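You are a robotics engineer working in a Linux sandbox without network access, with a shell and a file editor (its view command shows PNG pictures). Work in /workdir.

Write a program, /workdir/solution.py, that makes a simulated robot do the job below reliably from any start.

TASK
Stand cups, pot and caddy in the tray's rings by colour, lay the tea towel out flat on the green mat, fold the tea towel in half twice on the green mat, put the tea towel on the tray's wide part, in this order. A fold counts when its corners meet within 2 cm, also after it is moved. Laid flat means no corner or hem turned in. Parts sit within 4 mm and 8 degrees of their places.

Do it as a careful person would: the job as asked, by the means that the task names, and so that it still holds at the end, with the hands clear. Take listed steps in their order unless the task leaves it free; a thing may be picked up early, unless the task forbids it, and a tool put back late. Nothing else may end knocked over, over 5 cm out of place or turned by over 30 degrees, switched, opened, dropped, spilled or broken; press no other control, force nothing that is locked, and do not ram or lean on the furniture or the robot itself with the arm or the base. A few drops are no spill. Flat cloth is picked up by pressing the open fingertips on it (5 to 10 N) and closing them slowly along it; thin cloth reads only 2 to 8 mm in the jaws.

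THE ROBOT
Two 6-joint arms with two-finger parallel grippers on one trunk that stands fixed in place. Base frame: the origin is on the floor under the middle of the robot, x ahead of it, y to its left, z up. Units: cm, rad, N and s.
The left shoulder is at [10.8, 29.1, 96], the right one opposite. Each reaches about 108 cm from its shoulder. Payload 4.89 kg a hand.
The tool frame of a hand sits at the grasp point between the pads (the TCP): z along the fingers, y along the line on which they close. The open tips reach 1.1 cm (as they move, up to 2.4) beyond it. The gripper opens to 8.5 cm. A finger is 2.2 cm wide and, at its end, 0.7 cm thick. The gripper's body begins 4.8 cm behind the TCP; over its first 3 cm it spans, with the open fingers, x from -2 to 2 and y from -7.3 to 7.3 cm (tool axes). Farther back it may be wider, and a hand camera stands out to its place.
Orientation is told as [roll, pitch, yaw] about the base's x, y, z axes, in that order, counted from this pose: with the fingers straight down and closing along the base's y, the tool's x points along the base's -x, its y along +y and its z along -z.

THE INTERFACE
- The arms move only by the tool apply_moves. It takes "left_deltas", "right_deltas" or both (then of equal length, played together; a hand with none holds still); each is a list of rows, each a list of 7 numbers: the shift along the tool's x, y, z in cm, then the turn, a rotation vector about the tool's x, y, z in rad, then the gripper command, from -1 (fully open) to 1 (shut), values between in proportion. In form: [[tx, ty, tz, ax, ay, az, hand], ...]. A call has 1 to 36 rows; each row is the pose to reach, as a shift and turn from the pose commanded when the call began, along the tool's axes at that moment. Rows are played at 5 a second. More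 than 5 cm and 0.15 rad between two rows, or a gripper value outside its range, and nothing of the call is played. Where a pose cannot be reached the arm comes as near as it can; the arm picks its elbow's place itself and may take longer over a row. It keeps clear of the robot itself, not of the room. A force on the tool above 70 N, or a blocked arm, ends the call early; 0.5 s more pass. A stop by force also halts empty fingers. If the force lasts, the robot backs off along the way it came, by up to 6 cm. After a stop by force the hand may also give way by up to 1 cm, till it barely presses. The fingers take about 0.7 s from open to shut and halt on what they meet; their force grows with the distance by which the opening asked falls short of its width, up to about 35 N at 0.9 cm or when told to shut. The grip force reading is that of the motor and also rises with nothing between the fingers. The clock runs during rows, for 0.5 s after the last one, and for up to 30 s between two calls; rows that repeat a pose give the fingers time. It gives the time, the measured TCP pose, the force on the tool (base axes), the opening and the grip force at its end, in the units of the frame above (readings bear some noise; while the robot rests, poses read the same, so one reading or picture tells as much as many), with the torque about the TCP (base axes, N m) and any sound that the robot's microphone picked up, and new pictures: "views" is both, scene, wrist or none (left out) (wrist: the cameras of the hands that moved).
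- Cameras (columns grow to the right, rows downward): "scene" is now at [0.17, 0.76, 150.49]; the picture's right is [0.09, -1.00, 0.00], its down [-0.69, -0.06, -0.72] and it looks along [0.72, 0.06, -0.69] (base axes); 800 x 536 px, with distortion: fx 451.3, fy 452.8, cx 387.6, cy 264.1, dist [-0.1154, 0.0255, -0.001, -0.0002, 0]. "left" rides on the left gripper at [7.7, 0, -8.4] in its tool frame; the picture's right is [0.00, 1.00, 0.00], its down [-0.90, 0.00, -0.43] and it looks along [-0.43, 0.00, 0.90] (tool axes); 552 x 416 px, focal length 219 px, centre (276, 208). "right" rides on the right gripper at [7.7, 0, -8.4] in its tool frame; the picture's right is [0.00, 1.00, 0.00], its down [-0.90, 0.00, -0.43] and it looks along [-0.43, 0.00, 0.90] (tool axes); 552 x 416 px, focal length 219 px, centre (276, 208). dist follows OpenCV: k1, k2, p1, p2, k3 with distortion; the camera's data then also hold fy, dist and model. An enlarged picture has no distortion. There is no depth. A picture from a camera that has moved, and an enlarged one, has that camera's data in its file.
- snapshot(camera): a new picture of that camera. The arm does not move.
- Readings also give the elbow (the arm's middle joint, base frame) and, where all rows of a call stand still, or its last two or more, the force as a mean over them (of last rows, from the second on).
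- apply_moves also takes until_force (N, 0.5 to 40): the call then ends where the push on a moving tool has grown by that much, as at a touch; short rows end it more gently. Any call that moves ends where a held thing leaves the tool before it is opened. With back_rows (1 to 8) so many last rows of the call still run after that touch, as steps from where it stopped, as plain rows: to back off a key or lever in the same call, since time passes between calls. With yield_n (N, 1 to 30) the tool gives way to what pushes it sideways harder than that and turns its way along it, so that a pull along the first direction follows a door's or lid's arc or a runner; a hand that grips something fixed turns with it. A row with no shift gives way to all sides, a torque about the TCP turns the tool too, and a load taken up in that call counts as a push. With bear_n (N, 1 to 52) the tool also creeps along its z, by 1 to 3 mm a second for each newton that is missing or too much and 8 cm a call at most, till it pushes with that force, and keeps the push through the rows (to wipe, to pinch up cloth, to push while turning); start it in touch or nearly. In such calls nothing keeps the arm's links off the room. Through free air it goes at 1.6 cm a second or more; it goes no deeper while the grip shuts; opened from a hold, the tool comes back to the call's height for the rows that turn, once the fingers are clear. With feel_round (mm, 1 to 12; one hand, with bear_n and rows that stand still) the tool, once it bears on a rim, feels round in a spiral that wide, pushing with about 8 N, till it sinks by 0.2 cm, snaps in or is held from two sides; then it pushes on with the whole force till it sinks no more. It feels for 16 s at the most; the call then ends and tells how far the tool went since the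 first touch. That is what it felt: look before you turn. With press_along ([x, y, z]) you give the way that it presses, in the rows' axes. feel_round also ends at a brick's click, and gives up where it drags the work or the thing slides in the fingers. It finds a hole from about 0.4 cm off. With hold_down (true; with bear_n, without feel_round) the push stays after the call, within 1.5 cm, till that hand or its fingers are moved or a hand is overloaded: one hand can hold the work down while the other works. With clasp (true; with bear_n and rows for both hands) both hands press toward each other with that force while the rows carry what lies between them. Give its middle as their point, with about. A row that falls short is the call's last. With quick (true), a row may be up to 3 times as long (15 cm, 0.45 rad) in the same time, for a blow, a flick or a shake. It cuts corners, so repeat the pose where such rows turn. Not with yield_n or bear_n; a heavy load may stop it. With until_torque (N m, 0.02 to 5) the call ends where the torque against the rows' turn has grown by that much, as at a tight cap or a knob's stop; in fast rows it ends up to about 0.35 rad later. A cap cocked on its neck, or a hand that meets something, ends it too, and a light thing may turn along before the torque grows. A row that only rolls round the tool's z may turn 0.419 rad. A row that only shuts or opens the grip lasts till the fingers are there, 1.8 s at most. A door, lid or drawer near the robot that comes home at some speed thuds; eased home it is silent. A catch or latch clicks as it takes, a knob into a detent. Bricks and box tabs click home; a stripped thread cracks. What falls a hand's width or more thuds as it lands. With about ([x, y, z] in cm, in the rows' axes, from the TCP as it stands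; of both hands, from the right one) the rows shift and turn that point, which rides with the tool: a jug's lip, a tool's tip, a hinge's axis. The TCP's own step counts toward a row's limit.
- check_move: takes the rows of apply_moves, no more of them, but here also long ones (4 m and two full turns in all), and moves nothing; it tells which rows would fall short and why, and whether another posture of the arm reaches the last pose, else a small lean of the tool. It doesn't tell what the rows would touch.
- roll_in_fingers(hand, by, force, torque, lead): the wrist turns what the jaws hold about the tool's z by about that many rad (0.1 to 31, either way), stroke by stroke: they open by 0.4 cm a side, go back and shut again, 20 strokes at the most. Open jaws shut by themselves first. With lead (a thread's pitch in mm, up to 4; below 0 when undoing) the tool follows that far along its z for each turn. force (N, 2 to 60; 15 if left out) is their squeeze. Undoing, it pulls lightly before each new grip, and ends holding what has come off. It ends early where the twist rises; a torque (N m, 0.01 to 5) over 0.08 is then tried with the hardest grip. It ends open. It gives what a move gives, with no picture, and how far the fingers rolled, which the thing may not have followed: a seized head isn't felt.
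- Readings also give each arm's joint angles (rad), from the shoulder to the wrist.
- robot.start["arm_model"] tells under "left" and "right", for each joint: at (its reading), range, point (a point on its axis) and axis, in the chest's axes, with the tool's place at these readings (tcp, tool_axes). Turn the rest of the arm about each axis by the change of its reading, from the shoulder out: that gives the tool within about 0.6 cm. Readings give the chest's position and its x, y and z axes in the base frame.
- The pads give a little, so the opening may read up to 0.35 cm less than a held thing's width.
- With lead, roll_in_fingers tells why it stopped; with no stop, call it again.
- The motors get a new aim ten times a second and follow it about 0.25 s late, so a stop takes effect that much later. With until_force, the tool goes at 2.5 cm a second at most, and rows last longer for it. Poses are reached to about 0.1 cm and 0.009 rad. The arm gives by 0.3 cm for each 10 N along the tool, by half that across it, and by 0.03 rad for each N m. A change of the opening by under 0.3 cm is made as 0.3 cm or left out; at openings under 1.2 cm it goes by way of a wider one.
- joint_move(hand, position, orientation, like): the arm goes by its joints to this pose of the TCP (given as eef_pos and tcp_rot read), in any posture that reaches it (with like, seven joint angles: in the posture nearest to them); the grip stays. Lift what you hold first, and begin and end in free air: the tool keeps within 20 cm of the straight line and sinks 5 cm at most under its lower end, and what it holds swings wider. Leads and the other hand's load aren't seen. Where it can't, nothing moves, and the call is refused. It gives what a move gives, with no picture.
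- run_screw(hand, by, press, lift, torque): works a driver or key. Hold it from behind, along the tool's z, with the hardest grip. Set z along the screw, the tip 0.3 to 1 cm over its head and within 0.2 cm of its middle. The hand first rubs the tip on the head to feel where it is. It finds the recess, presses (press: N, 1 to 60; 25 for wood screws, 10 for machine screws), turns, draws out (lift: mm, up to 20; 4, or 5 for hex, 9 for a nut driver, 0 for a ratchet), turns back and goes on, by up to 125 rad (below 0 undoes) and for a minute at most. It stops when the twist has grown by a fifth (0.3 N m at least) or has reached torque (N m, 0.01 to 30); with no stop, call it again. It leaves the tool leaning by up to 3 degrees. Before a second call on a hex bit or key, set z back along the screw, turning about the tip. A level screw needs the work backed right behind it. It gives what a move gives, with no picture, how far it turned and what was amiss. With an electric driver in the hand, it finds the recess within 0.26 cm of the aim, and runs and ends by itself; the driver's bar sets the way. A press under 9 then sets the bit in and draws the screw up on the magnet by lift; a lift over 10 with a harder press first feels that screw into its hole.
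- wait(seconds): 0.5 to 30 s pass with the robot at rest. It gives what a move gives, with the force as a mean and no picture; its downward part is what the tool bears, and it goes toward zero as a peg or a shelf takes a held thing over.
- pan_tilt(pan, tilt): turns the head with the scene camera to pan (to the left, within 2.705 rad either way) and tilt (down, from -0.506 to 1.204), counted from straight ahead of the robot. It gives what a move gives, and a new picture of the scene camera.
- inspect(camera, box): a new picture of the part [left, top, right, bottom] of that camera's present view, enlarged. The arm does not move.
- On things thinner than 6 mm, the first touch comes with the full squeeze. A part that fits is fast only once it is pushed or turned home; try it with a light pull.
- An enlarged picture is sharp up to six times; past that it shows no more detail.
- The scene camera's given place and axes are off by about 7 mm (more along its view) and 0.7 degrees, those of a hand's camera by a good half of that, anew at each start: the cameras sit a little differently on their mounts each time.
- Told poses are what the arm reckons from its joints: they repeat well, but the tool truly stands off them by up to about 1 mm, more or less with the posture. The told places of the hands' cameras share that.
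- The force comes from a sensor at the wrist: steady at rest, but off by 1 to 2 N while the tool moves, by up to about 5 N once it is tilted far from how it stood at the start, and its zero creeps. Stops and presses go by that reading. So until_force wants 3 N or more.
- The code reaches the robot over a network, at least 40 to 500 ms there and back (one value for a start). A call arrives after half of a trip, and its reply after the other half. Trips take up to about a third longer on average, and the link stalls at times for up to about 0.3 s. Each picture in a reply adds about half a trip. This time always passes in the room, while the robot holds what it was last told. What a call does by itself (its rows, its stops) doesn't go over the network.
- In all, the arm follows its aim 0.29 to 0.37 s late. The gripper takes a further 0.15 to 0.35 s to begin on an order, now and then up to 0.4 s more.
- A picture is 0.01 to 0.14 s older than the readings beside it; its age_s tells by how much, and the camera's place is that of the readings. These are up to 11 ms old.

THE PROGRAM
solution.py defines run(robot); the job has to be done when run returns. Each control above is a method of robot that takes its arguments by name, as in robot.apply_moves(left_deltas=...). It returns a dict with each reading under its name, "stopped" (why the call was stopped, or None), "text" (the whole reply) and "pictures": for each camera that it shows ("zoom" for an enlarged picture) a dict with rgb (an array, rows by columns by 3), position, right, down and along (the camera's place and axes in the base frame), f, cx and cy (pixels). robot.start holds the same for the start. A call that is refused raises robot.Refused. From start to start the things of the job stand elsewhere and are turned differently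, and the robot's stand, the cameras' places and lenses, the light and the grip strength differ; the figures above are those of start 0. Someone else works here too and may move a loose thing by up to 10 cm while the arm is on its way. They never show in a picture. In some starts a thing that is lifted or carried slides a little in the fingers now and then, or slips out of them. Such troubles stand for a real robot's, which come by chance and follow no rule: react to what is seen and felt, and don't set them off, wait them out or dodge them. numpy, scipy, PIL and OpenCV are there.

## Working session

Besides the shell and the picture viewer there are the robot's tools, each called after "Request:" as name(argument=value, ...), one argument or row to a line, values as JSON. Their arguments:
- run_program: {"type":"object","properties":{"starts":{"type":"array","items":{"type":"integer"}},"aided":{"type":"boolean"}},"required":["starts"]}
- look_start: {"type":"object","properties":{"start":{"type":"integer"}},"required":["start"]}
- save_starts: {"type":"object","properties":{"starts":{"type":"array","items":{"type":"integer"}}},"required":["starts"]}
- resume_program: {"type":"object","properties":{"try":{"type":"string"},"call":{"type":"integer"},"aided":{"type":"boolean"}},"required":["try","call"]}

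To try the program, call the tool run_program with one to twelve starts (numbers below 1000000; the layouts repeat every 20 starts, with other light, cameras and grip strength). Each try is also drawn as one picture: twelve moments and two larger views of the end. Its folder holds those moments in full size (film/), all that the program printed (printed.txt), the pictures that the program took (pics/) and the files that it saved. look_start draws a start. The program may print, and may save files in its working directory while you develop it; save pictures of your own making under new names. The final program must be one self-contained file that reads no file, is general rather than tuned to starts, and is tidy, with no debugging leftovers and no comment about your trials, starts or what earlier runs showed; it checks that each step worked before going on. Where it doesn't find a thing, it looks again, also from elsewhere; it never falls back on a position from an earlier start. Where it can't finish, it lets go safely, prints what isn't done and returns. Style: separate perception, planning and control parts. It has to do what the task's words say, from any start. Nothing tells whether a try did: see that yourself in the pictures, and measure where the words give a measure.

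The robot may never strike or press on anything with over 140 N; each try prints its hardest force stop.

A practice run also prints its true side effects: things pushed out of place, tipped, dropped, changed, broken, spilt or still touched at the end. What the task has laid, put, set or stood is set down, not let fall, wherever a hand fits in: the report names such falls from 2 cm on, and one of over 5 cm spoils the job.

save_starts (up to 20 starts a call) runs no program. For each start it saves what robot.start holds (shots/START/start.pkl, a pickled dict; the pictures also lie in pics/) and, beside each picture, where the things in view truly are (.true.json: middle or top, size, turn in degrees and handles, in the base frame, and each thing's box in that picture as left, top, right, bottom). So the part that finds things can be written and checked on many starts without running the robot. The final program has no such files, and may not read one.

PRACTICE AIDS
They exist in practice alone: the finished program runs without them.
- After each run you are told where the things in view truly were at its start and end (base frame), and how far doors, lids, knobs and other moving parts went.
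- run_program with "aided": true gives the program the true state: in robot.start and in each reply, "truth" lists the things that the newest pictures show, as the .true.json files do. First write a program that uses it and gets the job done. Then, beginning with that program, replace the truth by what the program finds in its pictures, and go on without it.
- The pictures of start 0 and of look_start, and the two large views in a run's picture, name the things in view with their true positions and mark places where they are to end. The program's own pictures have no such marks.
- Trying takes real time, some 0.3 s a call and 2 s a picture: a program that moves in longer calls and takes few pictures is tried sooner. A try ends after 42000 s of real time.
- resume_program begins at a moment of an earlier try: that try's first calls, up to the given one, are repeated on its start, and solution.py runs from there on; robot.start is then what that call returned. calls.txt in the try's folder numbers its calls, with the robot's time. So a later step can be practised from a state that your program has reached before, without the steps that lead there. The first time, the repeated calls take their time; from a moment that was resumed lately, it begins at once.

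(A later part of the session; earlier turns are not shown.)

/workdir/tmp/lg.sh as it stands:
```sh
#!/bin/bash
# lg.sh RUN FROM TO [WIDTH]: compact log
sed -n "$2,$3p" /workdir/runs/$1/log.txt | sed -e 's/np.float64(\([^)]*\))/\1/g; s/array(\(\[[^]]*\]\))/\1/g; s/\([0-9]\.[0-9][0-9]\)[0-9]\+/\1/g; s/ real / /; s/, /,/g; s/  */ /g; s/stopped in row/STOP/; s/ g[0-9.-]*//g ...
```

View /workdir/tmp/m.png

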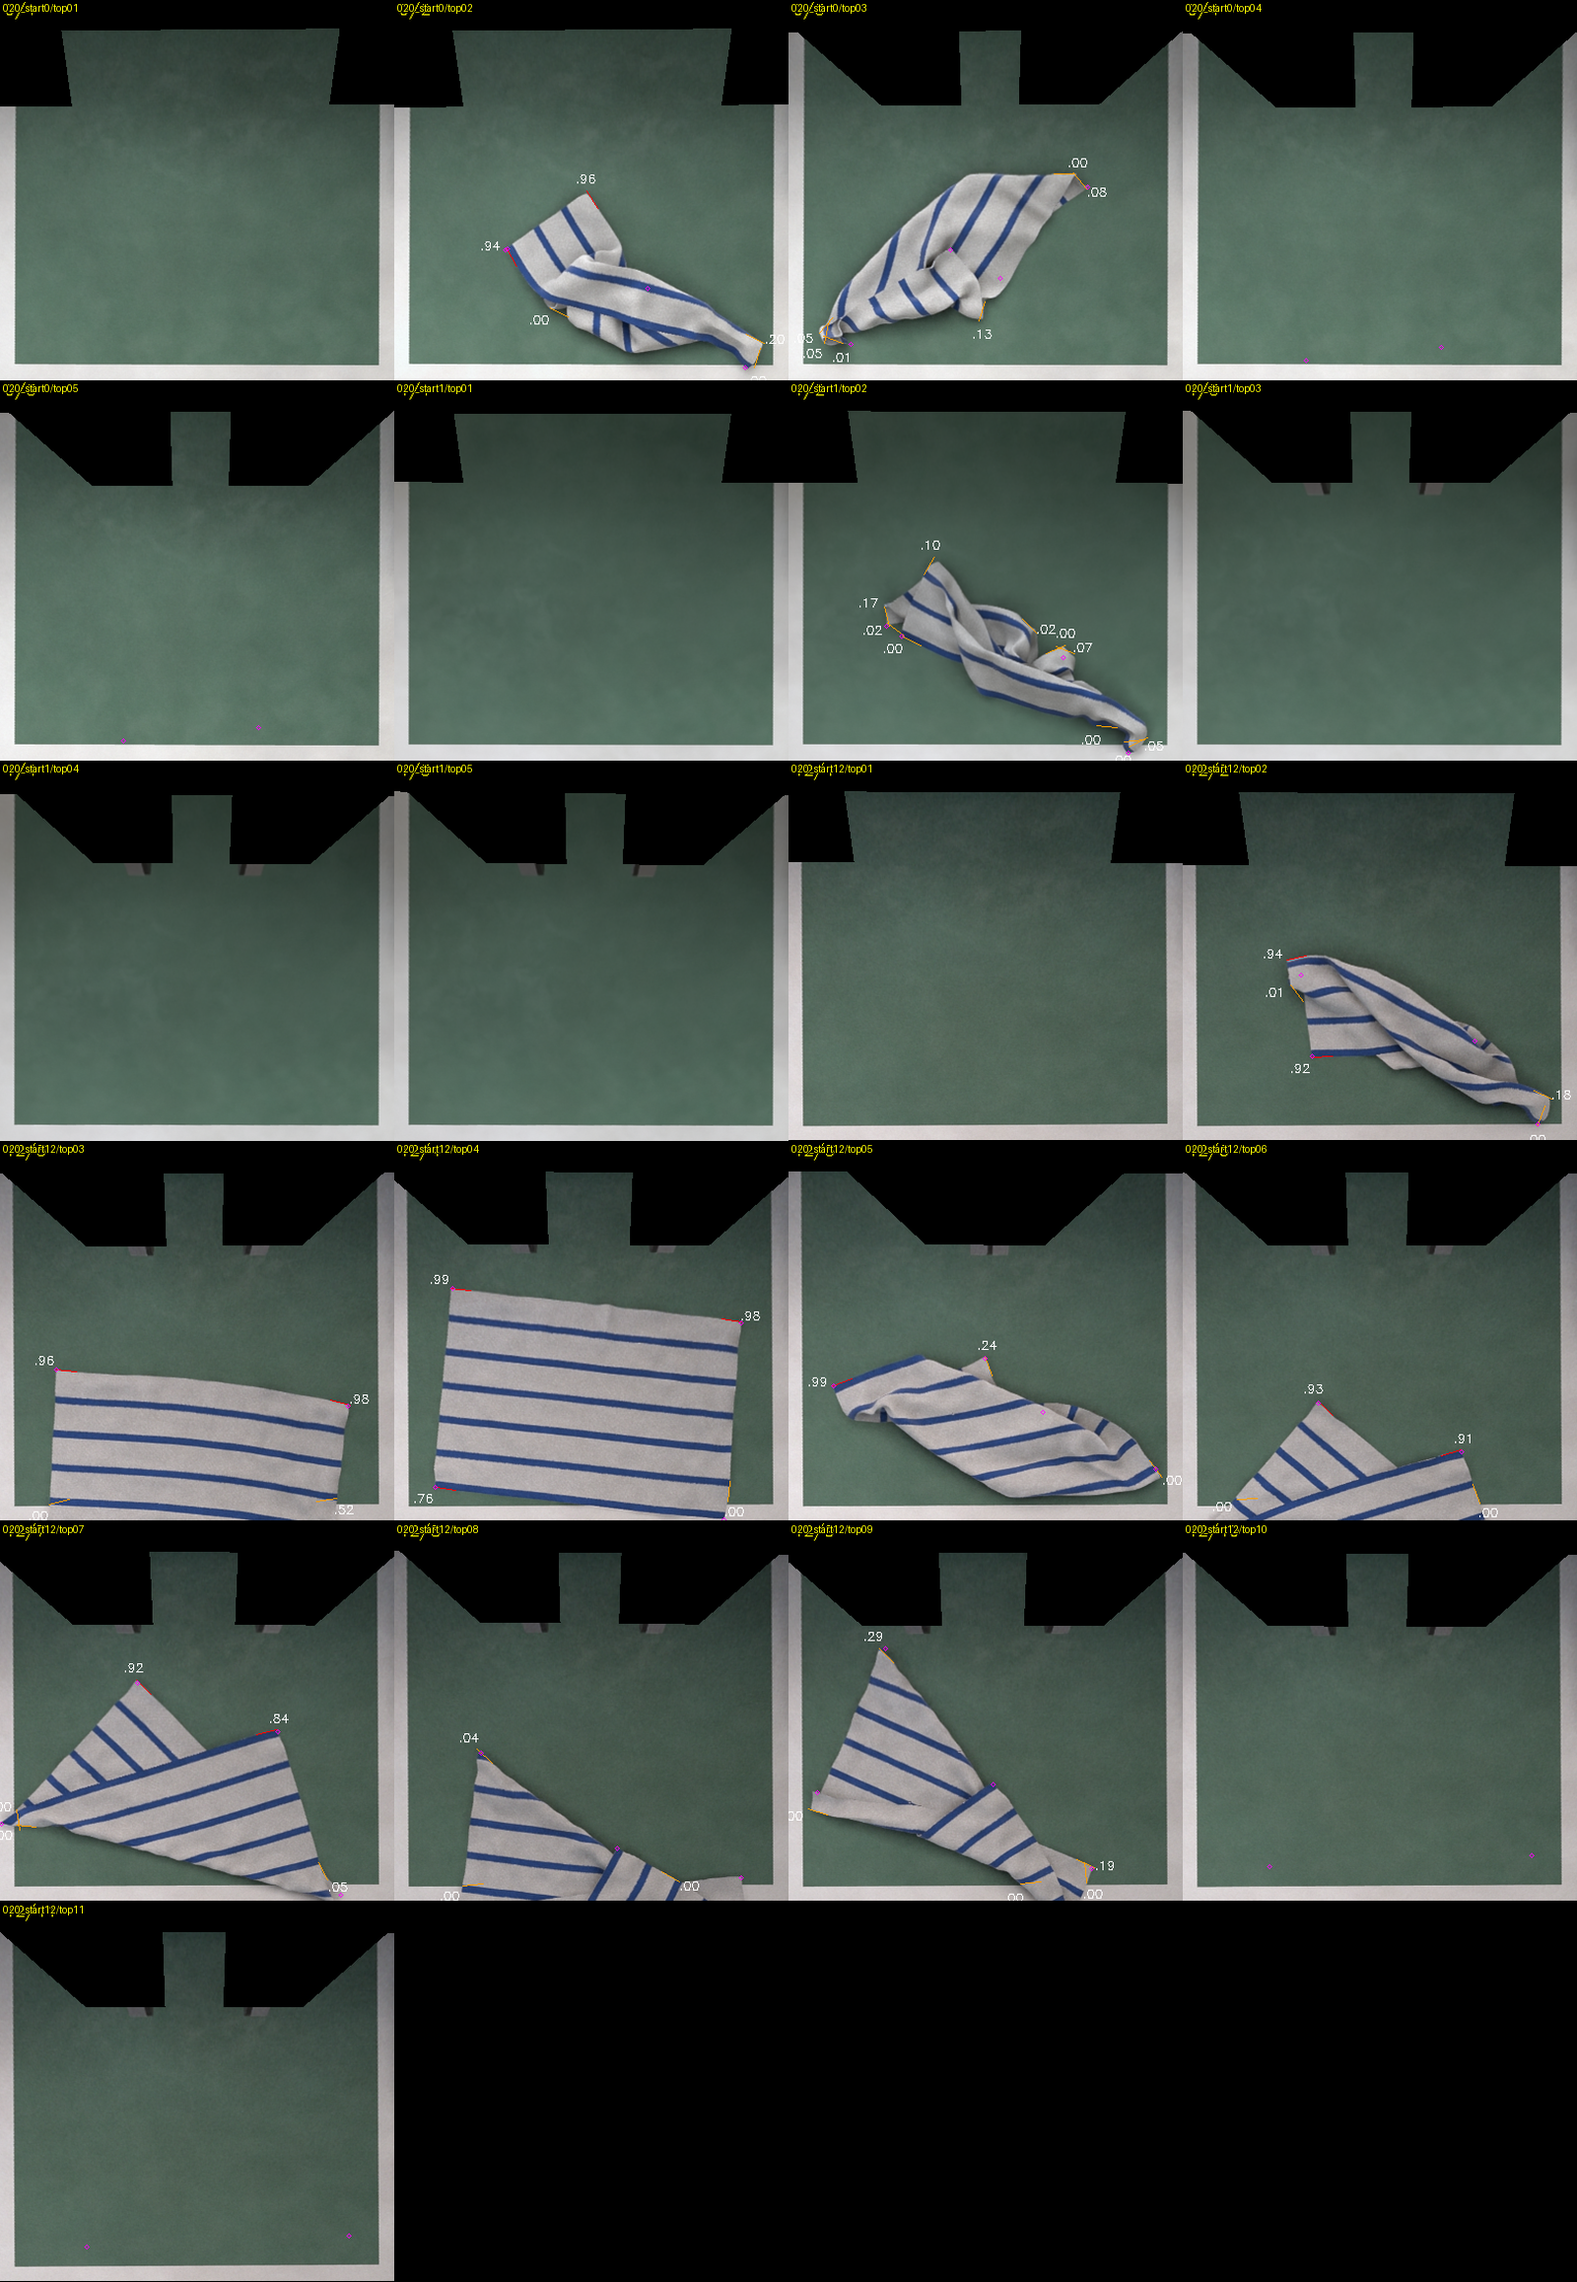

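```bash
cd /workdir; for s in 0 12; do echo == $s; n=$(grep -n 'STAGE fold_onto_tray' runs/020_start$s/log.txt | cut -d: -f1); tmp/lg.sh 020_start$s $n $((n+150)) 230 | grep -v 'w8\.[0-9]* *$\|flat_outline None\|pic scene\|pic left' | sed 's/\[[-0-9. ]*\] F/F/g' | head -$((s==0?48:75)); tail -2 runs/020_start$s/log.txt | cut -c1-100; grep -o 'real *[0-9]*' runs/020_start$s/log.txt | tail -1; done
```

```text
== 0
STAGE fold_onto_tray after call 82
 84 pic right towel [[71.5,49.4,72.2],[67.0,41.7,72.1],[78.2,22.4,72.1],[68.9,30.4,74.0]] 0.19 78.1
 > look_at_mat top1 area 0 SPREAD [ 8.9 12.3 19.2 22.3 27.8 11.5]
STAGE fetch_towel after call 84
 > plan_fetch {'left': ([68.84,45.74],'yaw',-1.38,'lean',[ 0.,-0.],'op',3.5)}
 91 673 t 203.0 n16 l [68.82,45.66,77.78] F[-0.5,0.0,0.1] w3.56 
 92 701 t 205.1 n6 l [68.84,45.71,74.88] F[-1.4,-0.2,3.6] w3.56 
 93 859 t 213.9 n11 l [68.94,45.79,75.03] F[0.0,0.2,8.5] w0.64 
 95 948 t 220.6 n22 l [80.63,23.59,124.06] F[-0.6,-0.2,-1.5] w0.33 
 96 1011 t 226.3 n24 l [67.25,-34.01,75.77] F[0.0,-0.4,-0.6] w0.33 
 97 1026 t 228.0 n1 l [67.26,-34.02,75.78] F[-0.5,-0.3,-0.7] w2.83 
 98 1035 t 230.0 n5 l [66.35,-33.01,80.55] F[-0.4,-0.6,-1.2] w2.83 
 99 1038 t 231.3 n1 l [66.39,-33.02,85.08] F[-0.5,-0.2,-1.1] w2.83 
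101 pic right towel [[62.6,-38.0,73.0],[74.3,-23.5,72.3],[80.0,-2.6,72.1],[80.2,-2.8,72.3]] 0.3 77.8
 > look_at_mat top2 area 389 [ 71.7 -21.24] 37.2 x 12.6 dir 54 misfit 9.3 SPREAD [18.6 0.3 39.4 21.7 39.4 21.5]
STAGE open_further after call 101
 > plan_spread {'left': ([79.69,-6.33],'yaw',-1.92,'lean',[-0.,-0.],'op',3.5),'right': ([ 65.28,-38.63],'yaw',1.22,'lean',[0.,0.],'op',3.5)}
STAGE spread_out after call 101
102 1062 t 240.0 n14 l [79.66,-6.24,77.61] F[-0.5,-0.1,-0.6] w3.52 r [65.24,-38.66,77.75] F[0.1,0.4,0.6] w3.48 
103 1073 t 242.1 n6 l [79.72,-6.3,74.71] F[-0.7,-0.4,0.0] w3.52 r [65.3,-38.61,74.76] F[0.6,0.0,0.9] w3.48 
104 1154 t 248.9 n11 l [79.79,-6.39,74.68] F[-0.5,0.3,7.7] w0.08 r [65.27,-38.57,74.56] F[-1.9,0.5,9.8] w0.92 
105 1190 t 252.2 n17 l [86.13,-1.95,101.06] F[-0.5,-0.6,-1.0] w0.0 r [79.55,-35.3,101.29] F[0.0,0.1,-0.8] w0.29 STOP 13 (left hand): the held thing left the tool; the comma
PRINT Looking again: STOP 13 (left hand): the held thing left the tool; the commanded pose is now the measured one.
STAGE free_hands after call 105
106 1232 t 256.8 n18 l [47.97,62.0,104.05] F[-0.4,-0.2,-0.2] w0.0 
107 1309 t 264.9 n36 r [68.13,2.49,77.04] F[0.4,-0.3,0.4] w0.29 
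108 1326 t 266.0 n1 r [67.41,4.29,76.1] F[0.5,-0.2,1.9] w0.29 
109 1340 t 267.6 n1 r [67.39,4.3,76.09] F[-0.1,-0.1,0.1] w2.79 
110 1349 t 269.6 n5 r [67.45,4.31,81.04] F[0.2,0.1,-0.4] w2.79 
111 1354 t 270.7 n1 r [67.44,4.41,85.04] F[0.0,0.2,0.0] w2.79 
112 1368 t 274.5 n13 l [67.92,33.86,95.93] F[-0.6,-0.3,-0.4] w0.0 r [76.86,-15.22,114.18] F[-0.1,-0.2,-0.1] w2.79 
113 pic right towel [[66.1,4.7,72.9],[80.0,-10.1,73.5],[89.3,-30.3,72.9],[75.8,-17.4,72.5]] 0.37 76.0
 > look_at_mat top3 area 477 [79.59 -9.82] 39.7 x 13.8 dir 132 misfit 7.1 SPREAD [20.3 18.7 24.1 22.2 42. 8.4]
STAGE open_further after call 113
 > plan_spread {'left': ([67.66, 7.67],'yaw',-1.07,'lean',[ 0.,-0.],'op',3.5),'right': ([ 89.23,-27.1 ],'yaw',2.07,'lean',[-0., 0.],'op',3.5)}
STAGE spread_out after call 113
114 1388 t 279.9 n19 l [67.6,7.6,77.87] F[-0.3,-0.4,-0.1] w3.48 r [89.13,-26.99,77.73] F[0.0,0.6,0.6] w3.48 
115 1404 t 282.0 n6 l [67.7,7.7,74.76] F[0.0,0.0,-0.1] w3.48 r [89.24,-27.05,74.65] F[0.2,0.2,0.3] w3.48 
116 1556 t 291.4 n11 l [67.74,7.61,74.64] F[0.5,-1.3,6.8] w0.4 r [89.26,-27.0,74.56] F[0.2,0.7,8.3] w0.4 
117 1643 t 295.7 n17 l [92.66,4.78,101.14] F[-1.1,-0.8,-1.4] w0.4 r [93.26,-34.81,101.28] F[-0.2,0.9,0.0] w0.36 
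118 1722 t 300.1 n24 l [92.73,8.96,101.21] F[-0.9,-3.3,-1.0] w0.4 r [93.25,-39.04,101.3] F[0.4,2.4,-0.4] w0.36 STOP 18 (left hand): the force on the tool changed by as muc
 > pull_taut 47.69
119 1797 t 304.4 n17 l [58.69,8.62,76.28] F[-0.4,-2.2,0.0] w0.36 r [58.48,-38.8,76.56] F[0.6,2.3,0.2] w0.36 
120 1827 t 306.4 n1 l [58.67,8.64,76.17] F[-0.2,-0.4,0.0] w2.76 r [58.53,-38.78,76.58] F[0.9,0.1,0.4] w2.76 
121 1836 t 308.3 n5 l [58.63,8.64,81.23] F[-0.1,-0.8,-0.4] w2.79 r [58.5,-38.79,81.53] F[-0.3,0.0,-0.4] w2.76 
122 1840 t 309.5 n1 l [58.63,8.63,85.03] F[-0.6,-0.7,-0.5] w2.79 r [58.54,-38.78,85.06] F[0.4,0.6,-0.4] w2.76 
123 1851 t 313.0 n13 l [67.87,33.87,96.15] F[-0.4,0.2,-0.9] w2.76 r [77.19,-15.2,113.91] F[0.4,0.5,0.1] w2.76 
124 pic right towel [[50.1,-13.2,2.9],[57.2,-19.0,0.3],[63.6,-4.3,0.1],[65.6,-24.3,0.2]] 0.19 7.2
RuntimeError: dev: third trouble

real 1925
== 12
STAGE fold_onto_tray after call 82
 84 pic right towel [[63.6,48.1,72.2],[58.5,40.0,72.1],[68.4,21.0,72.1],[63.8,31.2,76.1]] 0.19 78.4
 > look_at_mat top1 area 0 SPREAD [ 9.6 11.2 16.9 21.4 27.5 10.3]
STAGE fetch_towel after call 84
 > plan_fetch {'left': ([61.06,44.71],'yaw',-1.37,'lean',[ 0.,-0.],'op',3.5)}
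 91 649 t 195.7 n16 l [61.12,44.68,77.64] F[0.3,-0.2,-0.2] w3.48 
 92 672 t 197.8 n6 l [61.08,44.68,74.81] F[-0.2,-0.4,4.1] w3.48 
 93 791 t 206.3 n11 l [61.09,44.76,74.94] F[0.7,0.4,7.2] w0.47 
 95 875 t 212.7 n22 l [75.78,21.36,124.04] F[-0.2,-0.7,-1.7] w0.44 
 96 934 t 218.2 n23 l [62.07,-34.5,76.0] F[0.4,-0.3,-0.4] w0.32 
 97 945 t 219.7 n1 l [62.07,-34.49,76.0] F[0.2,-0.6,-0.9] w2.83 
 98 956 t 221.6 n5 l [61.59,-33.88,80.95] F[-0.4,-0.8,-1.0] w2.83 
 99 959 t 222.7 n1 l [61.58,-33.85,84.92] F[0.3,-1.1,-1.1] w2.83 
101 pic right towel [[58.2,-38.6,72.2],[70.5,-29.3,72.1],[80.2,-3.7,72.1],[68.2,-5.3,72.1]] 0.3 75.6
 > look_at_mat top2 area 389 [ 71.19 -20.71] 41.0 x 9.9 dir 66 misfit 5.0 SPREAD [15.4 12.1 34.8 27.4 41.3 24.1]
STAGE open_further after call 101
 > plan_spread {'left': ([70.75,-7.12],'yaw',-1.75,'lean',[-0.,-0.],'op',3.5),'right': ([ 60.88,-38.95],'yaw',1.4,'lean',[0.,0.],'op',3.5)}
STAGE spread_out after call 101
102 978 t 231.2 n14 l [70.71,-7.26,77.77] F[0.2,-0.7,0.7] w3.51 r [60.99,-39.01,77.72] F[0.2,0.6,0.7] w3.48 
103 988 t 233.3 n6 l [70.72,-7.06,74.61] F[0.1,-0.4,0.3] w3.51 r [60.88,-38.92,74.6] F[-0.7,-0.3,-0.2] w3.48 
104 1079 t 241.7 n11 l [70.86,-7.16,74.57] F[-0.1,0.8,9.3] w0.36 r [60.94,-38.89,74.48] F[-1.3,-0.5,6.5] w0.44 
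105 1128 t 246.2 n17 l [87.89,0.87,100.95] F[-0.5,-1.0,-1.7] w0.29 r [88.15,-31.2,101.4] F[-0.1,-0.1,0.2] w0.29 
106 1180 t 250.8 n36 l [87.9,5.35,101.0] F[-0.3,-1.6,-1.0] w0.29 r [88.18,-35.76,101.38] F[-0.4,1.4,-0.4] w0.29 STOP 19 (right hand): the force on the tool changed by as mu
 > pull_taut 40.85
107 1227 t 255.1 n17 l [53.63,4.85,76.2] F[0.5,-0.8,0.0] w0.29 r [53.47,-35.71,76.37] F[-1.1,0.6,0.3] w0.29 
108 1241 t 256.7 n1 l [53.61,4.85,76.2] F[0.5,-0.1,0.1] w2.79 r [53.48,-35.7,76.37] F[-1.1,0.2,-0.2] w2.75 
109 1252 t 258.6 n5 l [53.61,4.84,81.22] F[-0.8,-0.1,-0.6] w2.79 r [53.49,-35.72,81.36] F[-0.2,-0.4,-0.3] w2.75 
110 1254 t 259.7 n1 l [53.54,4.86,84.89] F[-0.3,0.0,-0.3] w2.79 r [53.51,-35.63,84.93] F[-0.8,-0.3,0.3] w2.75 
111 1265 t 263.6 n15 l [62.99,33.74,95.93] F[-0.5,-0.6,-0.6] w2.79 r [71.92,-15.27,114.06] F[-0.8,0.2,-0.7] w2.75 
112 pic right towel [[54.0,-34.6,61.9],[72.7,-37.6,72.1],[78.1,5.4,72.1],[54.2,6.6,66.4]] 0.75 72.8
 > look_at_mat top3 area 766 [ 67.38 -15.38] 42.7 x 18.3 dir 87 misfit 2.2 SPREAD [18.9 23.9 41.2 43.3 46.7 47.9]
STAGE slide_onto_mat after call 112
 > press_spots {'left': [75.14, 3.07],'right': [ 70.94,-34.73]}
113 1272 t 267.2 n12 l [75.18,3.15,77.57] F[0.6,-0.6,0.3] w3.48 r [70.98,-34.65,77.63] F[-0.5,-0.3,0.9] w3.48 
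114 1278 t 269.3 n6 l [75.15,3.05,74.58] F[0.2,-0.1,0.9] w3.48 r [70.97,-34.76,74.57] F[-0.6,0.1,0.0] w3.48 
115 1323 t 273.8 n18 l [87.25,2.98,74.48] F[-1.5,-0.5,4.8] w3.51 r [83.05,-34.69,74.34] F[-1.9,0.6,3.9] w3.48 
116 1333 t 275.9 n6 l [87.3,3.05,84.64] F[-0.2,-0.5,-0.4] w3.48 r [83.02,-34.65,84.68] F[-0.5,-0.2,0.0] w3.48 
117 1341 t 279.0 n11 l [62.85,33.72,95.82] F[0.5,-0.4,0.6] w3.48 r [72.18,-15.37,114.07] F[-0.5,-0.4,0.7] w3.48 
118 pic right towel [[55.9,-34.9,72.1],[85.0,-37.4,72.1],[90.2,5.2,72.1],[60.8,7.7,72.2]] 0.99 72.9
 > look_at_mat top4 area 1262 [ 73.24 -14.77] 43.2 x 29.2 dir 85 misfit 1.8 SPREAD [29.2 29.5 42.9 42.9 52.8 51.2]
STAGE open_further after call 118
 > plan_spread {'left': ([87.48, 3.8 ],'yaw',-1.69,'lean',[-0.,-0.],'op',3.5),'right': ([ 82.93,-35.37],'yaw',1.46,'lean',[0.,0.],'op',3.5)}
STAGE spread_out after call 118
119 1351 t 283.4 n15 l [87.41,3.82,77.49] F[-0.4,0.1,0.8] w3.48 r [82.89,-35.38,77.63] F[-0.5,-0.7,0.5] w3.48 
120 1359 t 285.5 n6 l [87.46,3.81,74.58] F[-0.1,0.2,0.2] w3.48 r [82.93,-35.39,74.65] F[-0.5,0.1,0.5] w3.48 
121 1444 t 293.8 n11 l [87.55,3.83,74.59] F[-1.1,-0.1,7.6] w0.32 r [82.97,-35.4,74.5] F[-2.6,-0.1,8.4] w0.55 
122 1465 t 295.7 n11 l [87.34,3.08,84.64] F[-0.5,-0.2,-0.7] w0.29 r [83.08,-34.67,84.84] F[-0.5,0.6,-0.1] w0.0 STOP 5 (right hand): the held thing left the tool; the comma
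PRINT Looking again: STOP 5 (right hand): the held thing left the tool; the commanded pose is now the measured one.
STAGE free_hands after call 122
123 1483 t 297.4 n4 r [83.08,-34.66,91.95] F[-0.1,-0.5,0.5] w0.0 
124 1524 t 300.9 n13 r [49.98,-49.96,104.02] F[-0.1,0.0,0.4] w0.0 
125 1633 t 308.2 n32 l [62.35,-34.49,75.91] F[0.1,0.0,-0.1] w0.29 
126 1654 t 309.6 n1 l [62.34,-34.49,75.86] F[-0.2,-0.2,-0.6] w2.79 
127 1677 t 311.5 n5 l [61.83,-33.87,80.82] F[0.1,-0.5,-0.9] w2.79 
128 1682 t 312.6 n1 l [61.84,-33.79,85.0] F[-0.2,-0.7,-1.5] w2.79 
129 1701 t 317.0 n17 l [63.06,33.66,95.87] F[-0.1,-0.8,0.0] w2.79 r [72.26,-15.32,113.86] F[-0.5,0.0,0.4] w0.0 
130 pic right towel [[75.7,7.1,72.1],[79.8,-15.2,72.6],[63.5,-40.4,72.1],[71.9,-23.8,72.1]] 0.43 75.4
 > look_at_mat top5 area 554 [ 69.47 -17.06] 45.7 x 12.4 dir 70 misfit 5.0 SPREAD [22.7 18.6 31.1 30. 49. 11.7]
STAGE open_further after call 130
 > plan_spread {'left': ([74.07, 3.83],'yaw',-1.84,'lean',[-0.,-0.],'op',3.5),'right': ([ 63.11,-37.32],'yaw',1.3,'lean',[0.,0.],'op',3.5)}
STAGE spread_out after call 130
131 1722 t 321.1 n14 l [74.15,3.81,77.65] F[0.0,0.0,0.5] w3.48 r [63.15,-37.51,77.76] F[-0.5,-0.6,1.1] w3.48 
132 1741 t 323.2 n6 l [74.05,3.86,74.6] F[-0.2,-0.7,0.9] w3.48 r [63.21,-37.28,74.59] F[-1.0,0.0,1.4] w3.48 
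133 1877 t 331.3 n11 l [74.13,3.87,74.63] F[-1.4,0.4,7.8] w0.29 r [63.17,-37.23,74.59] F[-2.3,-0.5,8.2] w0.44 
134 1934 t 335.2 n15 l [87.9,5.38,101.1] F[0.1,-0.4,-1.7] w0.29 r [88.36,-35.85,101.26] F[-0.6,-0.4,-0.1] w0.25 
135 1985 t 338.9 n21 l [87.96,8.79,101.05] F[-0.3,-2.1,-0.4] w0.29 r [88.41,-39.32,101.22] F[-0.6,1.2,-0.2] w0.25 STOP 15 (right hand): the force on the tool changed by as mu
 > pull_taut 47.94
136 2046 t 343.2 n17 l [53.44,8.57,76.47] F[1.0,-1.3,0.5] w0.29 r [53.55,-39.15,76.3] F[0.1,1.4,0.8] w0.25 
137 2067 t 344.9 n1 l [53.44,8.57,76.47] F[0.8,-0.2,1.0] w2.75 r [53.55,-39.14,76.3] F[-0.5,-0.2,1.0] w2.83 
138 2085 t 346.8 n5 l [53.44,8.57,81.44] F[-0.2,-0.3,-0.7] w2.75 r [53.52,-39.14,81.32] F[-0.6,0.0,-0.6] w2.83 
139 2088 t 347.9 n1 l [53.37,8.56,84.98] F[0.0,0.0,0.1] w2.75 r [53.46,-39.09,84.94] F[-0.2,-1.1,0.5] w2.83 
140 2099 t 351.7 n14 l [63.08,33.6,96.07] F[0.1,-0.3,-0.1] w2.75 r [71.93,-15.22,113.99] F[-0.1,-0.4,0.2] w2.83 
141 pic right towel [[52.9,13.1,69.3],[73.2,-6.3,73.1],[53.6,-36.7,59.6],[66.0,-27.4,72.1]] 0.42 73.1
 > look_at_mat top6 area 288 [ 62.64 -12.38] 33.3 x 8.3 dir 88 misfit 6.2 SPREAD [28.1 15.5 42.6 36.2 49.8 22.3]
STAGE slide_onto_mat after call 141
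RuntimeError: dev: third trouble

real 3210
```

```bash
cd /workdir; tmp/lg.sh 020_start15 18 175 250 | grep -v 'pic left\|pic scene' | sed 's/Grasp(yaw=//g; s/lean=//g; s/lift=//g'
```

```text
 17 93 t 29.4 n11 l [74.45,-6.44,100.54] [ 0.02 0.07 -1.1 ] F[0.4,-0.1,-0.3] w8.52 r [74.19,-37.93,100.59] [-0. 0.1 -1.1] F[-0.2,0.1,0.1] w8.52 
 18 pic right towel [[68.6,39.7,72.1],[62.7,33.1,72.1],[71.3,13.9,72.1],[61.3,25.7,74.1]] 0.2 78.3
 20 108 t 34.0 n18 l [48.18,62.01,104.2] [-0. 0. -0.01] F[-0.1,-1.6,0.6] w8.52 r [50.0,-50.06,103.94] [ 0. -0. 0.] F[0.2,0.2,0.1] w8.52 
 > calibrate_mount ([ 0.36,-0.57,-0.35,-0.01, 0. , 0.01],[ 84.11,-25.18],0.1)
 > calibrate_mount ([-0.12,-0.51,-0.87, 0. , 0. ,-0. ],[ 84.08,-24.95],0.11)
 > calibrate_mount ([-0.15, 0.53,-1.1 ,-0. ,-0.01,-0.01],[ 84.08,-24.95],0.05)
STAGE seat_tea_set after call 21
 22 115 t 35.6 n1 l [48.06,62.05,103.98] [ 0.01 -0. 0. ] F[1.1,-1.0,0.5] w8.52 
 24 124 t 39.0 n13 l [79.07,24.82,100.06] [ 0. -0.14 -0.49] F[-0.4,0.5,0.2] w8.52 
 26 134 t 42.1 n11 l [78.94,3.32,100.05] [ 0. -0.15 0.5 ] F[0.7,-0.7,0.9] w8.52 
 > refine_tray ([91.59,26.71],0.89,'err [-0.01 0.31] -0.2')
 > survey_tea_set [('cup',[70.69, 5.7 ,72.1 ],0.82,'err [0.09 0.2 0.1 ] tilt 0'),('cup',[89.07, 5.24,72.1 ],0.75,'err [-0.03 0.34 0.1 ] tilt 0'),('pot',[60.06, 4.18,72.1 ],0.66,'err [0.06 0.08 0.1 ] tilt 0'),('caddy',[81.18, 6.59,72.1 ],0.93,'err [-0
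 > plan_carry (0.88,2.66e-15,-2.22e-16,0.0),2.66e-15,-2.22e-16,0.0))
 > plan_carry (0.90,2.66e-15,0.09,0.0),2.66e-15,0.09,0.0))
 28 179 t 54.8 n7 l [70.74,5.61,83.14] [-0. -0. 0.] F[0.5,-0.9,0.3] w7.24 
 > refine_thing cup [70.73 5.69 72.1 ] from [70.69 5.7 72.1 ] 0.81 err [0.13 0.19 0.1 ] tilt 0
 30 194 t 59.4 n18 l [70.75,5.74,75.94] [-0. 0. 0.] F[0.4,-1.6,0.3] w7.24 
 31 201 t 61.4 n1 l [70.75,5.73,75.96] [-0. 0. 0.] F[1.1,-2.0,0.3] w5.53 
 32 210 t 63.4 n6 l [70.77,5.69,83.15] [-0. 0. 0.] F[0.8,-0.7,-0.9] w5.53 
 33 219 t 65.7 n8 l [81.92,15.95,83.19] [ 0.01 -0.01 0. ] F[-0.2,-1.1,-0.4] w5.53 
 > refine_thing cup [81.95 16.04 79.38] from [81.95 15.97 79.34] 0.72 err [0.05 0.24 0.18] tilt 0
 > refine_tray ([91.62,26.67],0.94,'err [0.02 0.27] -0.2')
 35 227 t 68.0 n6 l [81.97,15.93,78.45] [-0. 0. 0.] F[-0.1,-1.0,0.3] w5.53 
 > refine_thing cup [81.96 16.01 74.61] from [81.96 15.91 74.6 ] 0.74 err [0.06 0.21 0.21] tilt 1
 > refine_tray ([91.65,26.66],0.93,'err [0.05 0.26] -0.2')
 37 246 t 71.9 n17 l [81.98,15.91,76.56] [-0. 0. 0.] F[0.9,-0.5,0.9] w5.53 STOP 15 (left hand): the force on the tool changed by as muc
 38 251 t 73.3 n1 l [81.98,15.91,76.55] [-0. 0. 0.] F[0.3,-0.6,0.3] w6.2 
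 39 258 t 75.3 n6 l [81.99,15.88,83.13] [-0. 0. 0.] F[0.1,-0.4,-1.1] w6.2 
 > plan_carry (0.98,-0.95,0.09,0.0),-0.95,0.09,0.0))
 40 267 t 79.0 n10 l [88.94,5.29,83.23] [ 0. -0.1 -0.96] F[-0.1,-1.0,-0.1] w7.2 
 > refine_thing cup [89.07 5.2 72.1 ] from [89.07 5.24 72.1 ] 0.86 err [-0.03 0.3 0.1 ] tilt 0
 42 282 t 83.5 n18 l [89.04,5.28,76.05] [ 0. -0.1 -0.96] F[0.1,-0.9,0.7] w7.2 
 43 285 t 85.0 n1 l [89.04,5.28,76.05] [ 0. -0.1 -0.96] F[0.0,-0.8,1.1] w4.91 
PRINT Looking again: the cup is not between the fingers.
 44 294 t 87.6 n9 l [89.0,5.33,94.08] [ 0. -0.1 -0.96] F[0.5,-0.8,-0.2] w4.91 
 45 306 t 91.8 n17 l [48.19,62.13,103.73] [-0.01 -0.01 -0. ] F[0.5,-1.3,0.1] w8.52 
 47 316 t 95.2 n13 l [78.33,22.91,99.75] [ 0.01 -0.14 -0.15] F[-0.2,-0.7,0.4] w8.52 
 49 324 t 98.3 n11 l [80.24,1.8,100.13] [-0.01 -0.15 0.85] F[0.2,-0.5,0.7] w8.52 
 > refine_tray ([91.58,26.71],0.88,'err [-0.02 0.31] -0.1')
 > survey_tea_set [('cup',[91.53,-0.26,72.1 ],0.85,'err [0.03 0.34 0.1 ] tilt 0'),('cup',[81.86,16.04,72.7 ],0.78,'err [-0.04 0.24 0.1 ] tilt 0'),('pot',[59.98, 4.26,72.1 ],0.59,'err [-0.02 0.16 0.1 ] tilt 0'),('caddy',[81.14, 6.52,72.1 ],0.91,'err [
 > plan_carry (1.03,-0.63,0.19,0.0),-1.11,0.19,0.0))
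 51 355 t 108.2 n15 l [91.33,-0.21,83.29] [ 0. -0.2 -0.64] F[0.2,-0.4,0.6] w7.2 
 > refine_thing cup [91.51 -0.32 72.1 ] from [91.53 -0.26 72.1 ] 0.93 err [0.01 0.28 0.1 ] tilt 0
 53 366 t 112.8 n18 l [91.38,-0.23,76.16] [-0.01 -0.2 -0.64] F[0.0,0.0,0.6] w7.2 
 54 372 t 115.0 n1 l [91.38,-0.23,76.16] [-0.01 -0.2 -0.64] F[-0.3,0.2,1.2] w5.49 
 55 378 t 116.6 n6 l [91.39,-0.27,82.66] [ 0. -0.2 -0.64] F[-0.9,0.0,0.4] w4.8 STOP 6 (left hand): the held thing left the tool; the comman
PRINT Looking again: STOP 6 (left hand): the held thing left the tool; the commanded pose is now the measured one.
 56 383 t 118.5 n6 l [91.25,-0.2,93.96] [ 0.01 -0.28 -0.64] F[-0.2,-0.4,0.4] w4.8 
 57 394 t 123.0 n18 l [48.01,61.97,104.08] [ 0. 0. -0.] F[0.6,-1.0,0.1] w8.48 
 59 404 t 126.5 n13 l [80.34,26.42,100.03] [-0. -0.15 -0.85] F[-0.5,-0.3,-0.1] w8.48 
 61 413 t 129.6 n11 l [78.38,5.24,100.07] [ 0. -0.15 0.14] F[-0.4,-0.3,-0.7] w8.48 
 > refine_tray ([91.59,26.69],0.89,'err [-0.01 0.29] -0.2')
 > survey_tea_set [('cup',[91.45,-0.29,72.1 ],0.83,'err [0.05 0.31 0.1 ] tilt 0'),('cup',[81.88,16.05,72.7 ],0.82,'err [-0.02 0.25 0.1 ] tilt 0'),('pot',[60.03, 4.17,72.1 ],0.52,'err [0.03 0.07 0.1 ] tilt 0'),('caddy',[81.15, 6.59,72.1 ],0.9,'err [-0
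 > plan_carry (1.03,-0.63,0.19,0.0),-1.11,0.19,0.0))
 63 440 t 138.2 n9 l [91.3,-0.22,83.43] [-0. -0.2 -0.64] F[-0.5,-0.3,0.9] w7.2 
 > refine_thing cup [91.38 -0.32 72.1 ] from [91.45 -0.29 72.1 ] 0.93 err [-0.02 0.28 0.1 ] tilt 0
 65 454 t 142.8 n18 l [91.3,-0.18,76.1] [-0.01 -0.2 -0.64] F[-0.6,0.3,-0.1] w7.2 
 66 462 t 145.0 n1 l [91.26,-0.22,76.11] [-0. -0.2 -0.64] F[-0.3,0.2,0.2] w5.4 
 67 470 t 147.0 n6 l [91.22,-0.26,83.3] [ 0.01 -0.2 -0.64] F[0.1,0.2,-1.3] w5.4 
 68 485 t 149.9 n11 l [81.66,22.98,83.34] [-0.01 -0.2 -1.12] F[0.0,-1.4,-0.3] w5.4 
 > refine_thing cup [81.78 22.84 79.38] from [81.72 22.81 79.31] 0.83 err [0.08 0.24 0.18] tilt 0
 > refine_tray ([91.65,26.69],0.92,'err [0.05 0.29] -0.3')
 70 494 t 152.3 n6 l [81.46,22.96,78.56] [ 0. -0.2 -1.12] F[0.1,-0.9,-0.4] w5.4 
 > refine_thing cup [81.59 22.85 74.61] from [81.54 22.82 74.53] 0.76 err [-0.01 0.25 0.21] tilt 1
 > refine_tray ([91.65,26.66],0.93,'err [0.05 0.26] -0.3')
 72 511 t 156.1 n17 l [81.6,22.97,76.74] [ 0. -0.2 -1.11] F[-1.0,-0.6,0.8] w5.4 STOP 15 (left hand): the force on the tool changed by as muc
 73 517 t 157.5 n1 l [81.6,22.97,76.74] [ 0. -0.2 -1.11] F[-1.1,-0.4,0.0] w6.24 
 74 523 t 159.5 n6 l [81.6,22.97,83.37] [ 0. -0.2 -1.11] F[-0.2,-0.5,0.0] w6.24 
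 > plan_carry (0.96,-0.95,-2.22e-16,0.0),-0.95,-2.22e-16,0.0))
 75 533 t 163.1 n8 l [59.89,4.25,83.21] [ 0. 0. -0.96] F[0.2,-0.4,0.5] w7.05 
 > refine_thing pot [60.07 4.24 72.1 ] from [60.03 4.17 72.1 ] 0.73 err [0.07 0.14 0.1 ] tilt 0
 77 546 t 167.6 n18 l [60.07,4.21,75.93] [-0.01 -0.01 -0.96] F[-0.7,-0.2,0.1] w7.05 
 78 554 t 169.8 n1 l [60.07,4.21,75.94] [-0.01 -0.01 -0.96] F[-0.7,-0.5,0.0] w5.36 
 79 559 t 171.5 n6 l [60.07,4.21,82.56] [ 0. 0. -0.97] F[0.0,0.2,-0.4] w4.76 STOP 6 (left hand): the held thing left the tool; the comman
PRINT Looking again: STOP 6 (left hand): the held thing left the tool; the commanded pose is now the measured one.
 80 564 t 173.5 n6 l [60.03,4.21,94.11] [ 0. 0. -0.96] F[-0.1,-1.2,0.4] w4.76 
 81 575 t 177.2 n15 l [48.05,62.03,103.91] [-0. -0. 0.] F[-0.4,-0.9,-0.7] w8.52 
 83 586 t 180.7 n13 l [79.01,24.72,99.85] [-0. -0.15 -0.5 ] F[-0.4,-0.4,0.6] w8.52 
 85 594 t 183.8 n11 l [79.0,3.37,99.96] [ 0. -0.15 0.5 ] F[0.4,0.4,0.1] w8.52 
 > refine_tray ([91.56,26.7 ],0.88,'err [-0.04 0.3 ] -0.3')
 > survey_tea_set [('cup',[81.86,16.06,72.7 ],0.82,'err [-0.04 0.26 0.1 ] tilt 0'),('cup',[81.66,22.94,72.7 ],0.82,'err [-0.04 0.34 0.1 ] tilt 0'),('pot',[59.87, 4.07,72.1 ],0.54,'err [-0.03 0.07 0.1 ] tilt 0'),('caddy',[81.15, 6.54,72.1 ],0.91,'err 
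 > plan_carry (0.96,-0.95,-2.22e-16,0.0),-0.95,-2.22e-16,0.0))
 87 626 t 194.1 n14 l [59.98,4.07,83.19] [ 0. 0. -0.96] F[1.0,-0.7,-0.2] w7.05 
 > refine_thing pot [59.93 4.16 72.1 ] from [59.87 4.07 72.1 ] 0.72 err [0.03 0.16 0.1 ] tilt 0
 89 640 t 198.6 n18 l [59.91,4.13,76.02] [ 0. 0. -0.96] F[-0.5,-1.1,0.1] w7.05 
 90 648 t 200.8 n1 l [59.9,4.13,76.02] [ 0. 0. -0.96] F[-0.7,-1.2,0.3] w5.36 
 91 655 t 202.8 n6 l [59.93,4.12,83.12] [ 0. 0. -0.96] F[-1.3,-1.0,-2.5] w5.36 
 92 666 t 205.2 n14 l [72.84,19.66,83.05] [-0.01 -0. -0.95] F[0.1,-1.8,0.3] w4.76 STOP 9 (left hand): the held thing left the tool; the comman
PRINT Looking again: STOP 9 (left hand): the held thing left the tool; the commanded pose is now the measured one.
 93 672 t 207.1 n6 l [72.85,19.69,94.14] [-0. -0. -0.95] F[-0.2,-0.7,-0.6] w4.76 
 94 681 t 210.6 n13 l [48.04,62.0,103.98] [-0. -0. 0.] F[0.0,-0.5,0.0] w8.52 
 96 693 t 214.1 n13 l [78.23,22.81,99.88] [ 0.01 -0.14 -0.16] F[-0.5,0.1,0.2] w8.52 
 98 703 t 217.1 n11 l [80.31,1.73,100.11] [-0.01 -0.15 0.86] F[0.6,-0.2,0.5] w8.52 
 > refine_tray ([91.6,26.7],0.85,'err [-0. 0.3] -0.1')
 > survey_tea_set [('cup',[81.87,16.04,72.7 ],0.83,'err [-0.03 0.24 0.1 ] tilt 0'),('cup',[81.66,22.9 ,72.7 ],0.78,'err [-0.04 0.3 0.1 ] tilt 0'),('pot',[74.29,17.13,72.1 ],0.54,'err [-0.51 0.13 1.8 ] tilt 147'),('caddy',[81.19, 6.51,72.1 ],0.91,'err
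 > plan_carry (0.97,-0.31,-2.22e-16,0.0),-0.95,-2.22e-16,0.0))
100 735 t 225.2 n12 l [74.3,17.13,83.15] [-0. 0. -0.32] F[1.2,-0.7,0.3] w7.05 
 > refine_thing pot [74.38 17.01 72.1 ] from [74.29 17.13 72.1 ] 0.5 err [-0.42 0.01 1.8 ] tilt 147
102 748 t 229.8 n18 l [74.35,17.02,75.97] [-0. 0. -0.32] F[-0.3,-0.5,-0.3] w7.05 
103 755 t 231.5 n1 l [74.35,17.03,76.02] [ 0. 0. -0.32] F[-0.1,1.0,1.4] w5.68 
PRINT Looking again: the pot is not between the fingers.
104 770 t 233.5 n9 l [74.34,17.01,90.21] [-0. 0. -0.32] F[0.0,-0.5,-0.4] w4.72 STOP 7 (left hand): the held thing left the tool; the comman
PRINT Stopped: STOP 7 (left hand): the held thing left the tool; the commanded pose is now the measured one. Not done: stand cups,pot and caddy in their rings; spread the towel,fold it twice and put it on the tray; make sure that cups,pot and caddy s
STAGE withdraw after call 104
105 778 t 235.0 n4 l [74.35,17.01,94.05] [-0. 0. -0.32] F[0.0,-0.8,-0.6] w4.72 
106 789 t 238.8 n14 l [47.98,62.01,103.88] [ 0. -0. -0.] F[0.8,-0.8,-0.2] w4.72 
107 791 t 239.8 n1 r [50.01,-50.06,103.94] [ 0. -0. 0.] F[-0.2,0.1,0.1] w8.52 
END 791
```

```bash
cd /workdir; for d in runs/020_*; do echo $d; ls -l --time-style=full-iso $d $d/pics | awk '{print $7,$9}' | grep ':' | sort | sed -n '1p;$p'; grep -o 'real *[0-9]*' $d/log.txt | tail -1; done; ls -l --time-style=full-iso solution.py; for d in runs/007_* runs/008_*; do echo $d;  ls -l --time-style=full-iso $d $d/pics | awk '{print $7,$9}' | grep ':' | sort | sed -n '1p;$p';  grep -o 'real *[0-9]*' $d/log.txt | tail -1; done; nproc; head -5 runs/020_start15/calls.txt
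```

```text
runs/020_start0
00:00:00.000000000 000_left.json
05:04:47.838843194 film
real 1925
runs/020_start1
00:00:00.000000000 000_left.json
04:54:27.990871031 film
real 1324
runs/020_start12
00:00:00.000000000 000_left.json
05:26:06.133282875 film
real 3210
runs/020_start15
00:00:00.000000000 000_left.json
04:45:23.482895484 film
real 791
-rw-r--r-- 1 agent agent 101630 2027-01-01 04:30:16.067613744 +0000 solution.py
runs/007_start0
00:00:00.000000000 000_left.json
19:22:06.811639726 log.txt
real 1302
runs/007_start14
00:00:00.000000000 000_left.json
19:22:06.812376250 log.txt
real 3458
runs/007_start2
00:00:00.000000000 000_left.json
19:22:06.813452522 log.txt
real 941
runs/007_start3
00:00:00.000000000 000_left.json
19:22:06.813749707 log.txt
real 786
runs/008_start1
00:00:00.000000000 000_left.json
19:55:24.996323519 film
real 1313
runs/008_start14
00:00:00.000000000 000_left.json
19:44:32.656352814 film
real 703
runs/008_start4
00:00:00.000000000 000_left.json
19:44:23.768353214 film
real 660
runs/008_start5
00:00:00.000000000 000_left.json
19:36:22.420374830 film
real  223
2
1 2.5 s apply_moves
2 2.6 s snapshot
3 5.4 s apply_moves
4 5.5 s snapshot
5 8.7 s apply_moves
```

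```bash
cd /workdir; grep -c '' runs/*/printed.txt | tr '\n' ' '; grep -l 'left the tool' runs/*/log.txt runs/*/printed.txt; ls runs/020_start15/film runs/020_start15/pics | head -60 | tr '\n' ' '
```

```text
runs/002_start0/printed.txt:59 runs/003_start0/printed.txt:8 runs/003_start1/printed.txt:8 runs/003_start2/printed.txt:8 runs/003_start3/printed.txt:8 runs/003_start4/printed.txt:8 runs/003_start5/printed.txt:8 runs/003_start6/printed.txt:8 runs/003_start7/printed.txt:8 runs/004_start0/printed.txt:0 runs/004_start1/printed.txt:20 runs/004_start2/printed.txt:0 runs/004_start5/printed.txt:0 runs/005_start0/printed.txt:0 runs/006_start0/printed.txt:0 runs/006_start12/printed.txt:0 runs/006_start14/printed.txt:0 runs/006_start16/printed.txt:0 runs/006_start3/printed.txt:0 runs/006_start5/printed.txt:0 runs/006_start7/printed.txt:0 runs/006_start9/printed.txt:0 runs/007_start0/printed.txt:2 runs/007_start14/printed.txt:24 runs/007_start2/printed.txt:0 runs/007_start3/printed.txt:0 runs/008_start1/printed.txt:41 runs/008_start14/printed.txt:0 runs/008_start4/printed.txt:0 runs/008_start5/printed.txt:23 runs/009_start1/printed.txt:0 runs/010_start1/printed.txt:0 runs/011_start1/printed.txt:0 runs/012_start1/printed.txt:0 runs/013_start1/printed.txt:0 runs/014_start1/printed.txt:17 runs/015_start1/printed.txt:0 runs/016_start1/printed.txt:0 runs/017_start1/printed.txt:0 runs/018_start1/printed.txt:0 runs/019_start1/printed.txt:0 runs/020_start0/printed.txt:37 runs/020_start1/printed.txt:37 runs/020_start12/printed.txt:37 runs/020_start15/printed.txt:6 runs/004_start0/log.txt
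runs/004_start1/log.txt
runs/004_start2/log.txt
runs/008_start5/log.txt
runs/020_start0/log.txt
runs/020_start12/log.txt
runs/020_start15/log.txt
runs/008_start5/printed.txt
runs/020_start0/printed.txt
runs/020_start12/printed.txt
runs/020_start15/printed.txt
runs/020_start15/film: 00_0s.png 01_14s.png 02_26s.png 03_55s.png 04_73s.png 05_85s.png 06_108s.png 07_123s.png 08_147s.png 09_177s.png 10_205s.png 11_240s.png  runs/020_start15/pics: 000_left.json 000_left.png 000_right.json 000_right.png 000_scene.json 000_scene.png 002_right.json 002_right.png 005_scene.json 005_scene.png 012_right.json 012_right.png 013_left.json 013_left.png 015_right.json 015_right.png 016_left.json 016_left.png 019_right.json 019_right.png 020_left.json 020_left.png 022_right.json 022_right.png 023_left.json 023_left.png 026_zoom.json 026_zoom.png 028_zoom.json 028_zoom.png 031_left.json 031_left.png 033_left.json 033_left.png 036_left.json 036_left.png 042_left.json 042_left.png 045_left.json 045_left.png 052_left.json 052_left.png 059_zoom.json 059_zoom.png 061_left.json 
```

```bash
cd /workdir; tail -3 runs/008_start5/printed.txt | cut -c1-250; grep -n 'left the tool' runs/004_start*/log.txt runs/008_start5/log.txt | cut -c1-330; tmp/lg.sh 008_start5 28 50 220; cat runs/007_start0/printed.txt
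```

```text
  File "solution.py", line 1178, in move
    raise Trouble(self.reply["stopped"])
<run_path>.Trouble: stopped in row 5 (left hand): the held thing left the tool; the commanded pose is now the measured one
runs/004_start0/log.txt:10:carried   real   624 t  44.6 stopped in row 8 (left hand): the held thing left the tool;  l [69.89, 4.59, 96.38] Fz[0.2, -0.1, -0.2] w0.0 g0.0 r [71.36, -33.88, 96.28] Fz[0.3, 0.4, -0.3] w0.2 g33.2
runs/004_start0/log.txt:16:carried   real   844 t  69.8 stopped in row 12 (left hand): the held thing left the tool; l [71.16, 2.12, 103.83] Fz[-0.2, 0.2, 0.5] w0.0 g0.0 r [71.31, -31.76, 103.5] Fz[-0.4, 0.1, -0.7] w0.33 g34.9
runs/004_start1/log.txt:10:carried   real   610 t  45.4 stopped in row 13 (left hand): the held thing left the tool; l [57.15, 8.25, 100.89] Fz[-0.4, -0.5, 0.2] w0.0 g26.4 r [57.26, -34.68, 100.86] Fz[0.4, 0.1, 0.2] w0.19 g35.4
runs/004_start2/log.txt:16:carried   real   919 t  82.3 stopped in row 16 (right hand): the held thing left the tool l [60.12, 4.91, 101.1] Fz[0.7, 0.0, -0.4] w0.28 g28.6 r [60.12, -31.22, 101.1] Fz[0.3, 0.0, 0.6] w0.0 g16.8
runs/008_start5/log.txt:33: 29 real  223 t  52.4 n36 l [59.38, 40.46, 84.26] [-0.   -0.   -0.63] F[0.1, 0.3, -0.5] w0.0 g24.0 stopped in row 5 (left hand): the held thing left the tool; the comman
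runs/008_start5/log.txt:52:<run_path>.Trouble: stopped in row 5 (left hand): the held thing left the tool; the commanded pose is now the measured one
 24 100 t 39.9 n9 l [68.92,36.81,96.29] [0. 0.21 0.01] F[-0.2,0.5,1.2] w8.52 
 25 pic left towel [[63.3,43.2,72.3],[59.9,34.6,72.1],[74.6,19.4,72.1],[74.7,24.1,72.1]] 0.2 78.0
 26 107 t 42.9 n10 l [59.53,40.49,78.41] [ 0. -0.01 -0.63] F[-0.3,0.0,0.0] w3.04 
 27 121 t 45.1 n6 l [59.49,40.48,74.66] [-0. -0. -0.63] F[-0.5,-0.1,6.5] w3.08 
 28 206 t 50.9 n1 l [59.52,40.47,74.75] [ 0.01 0. -0.63] F[1.3,-0.1,8.6] w0.4 
 29 223 t 52.4 n36 l [59.38,40.46,84.26] [-0. -0. -0.63] F[0.1,0.3,-0.5] w0.0 STOP 5 (left hand): the held thing left the tool; the comman
Traceback (most recent call last):
 File "solution.py",line 1722,in run
 try: _run(_Spy(robot))
 ~~~~^^^^^^^^^^^^^
 File "solution.py",line 1716,in run
 fetch_towel(rig,table)
 ~~~~~~~~~~~^^^^^^^^^^^^
 File "solution.py",line 1570,in fetch_towel
 drag_onto_mat(rig,table,"left",pinch)
 ~~~~~~~~~~~~~^^^^^^^^^^^^^^^^^^^^^^^^^^^
 File "solution.py",line 1553,in drag_onto_mat
 rig.go(hand,pinch.at(pinch.spot,table.z + 10),pinch.at(pinch.spot,table.z + hang + 2),*track,pace=4.0)
 ~~~~~~^^^^^^^^^^^^^^^^^^^^^^^^^^^^^^^^^^^^^^^^^^^^^^^^^^^^^^^^^^^^^^^^^^^^^^^^^^^^^^^^^^^^^^^^^^^^^^^^^^^^^^
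 File "solution.py",line 1181,ino
 self.move({hand: poses},pace)
 ~~~~~~~~~^^^^^^^^^^^^^^^^^^^^^
 File "solution.py",line 1178,in move
Looking again: the pot does not go into its ring.
Looking again: the cup is no longer where it was.
```

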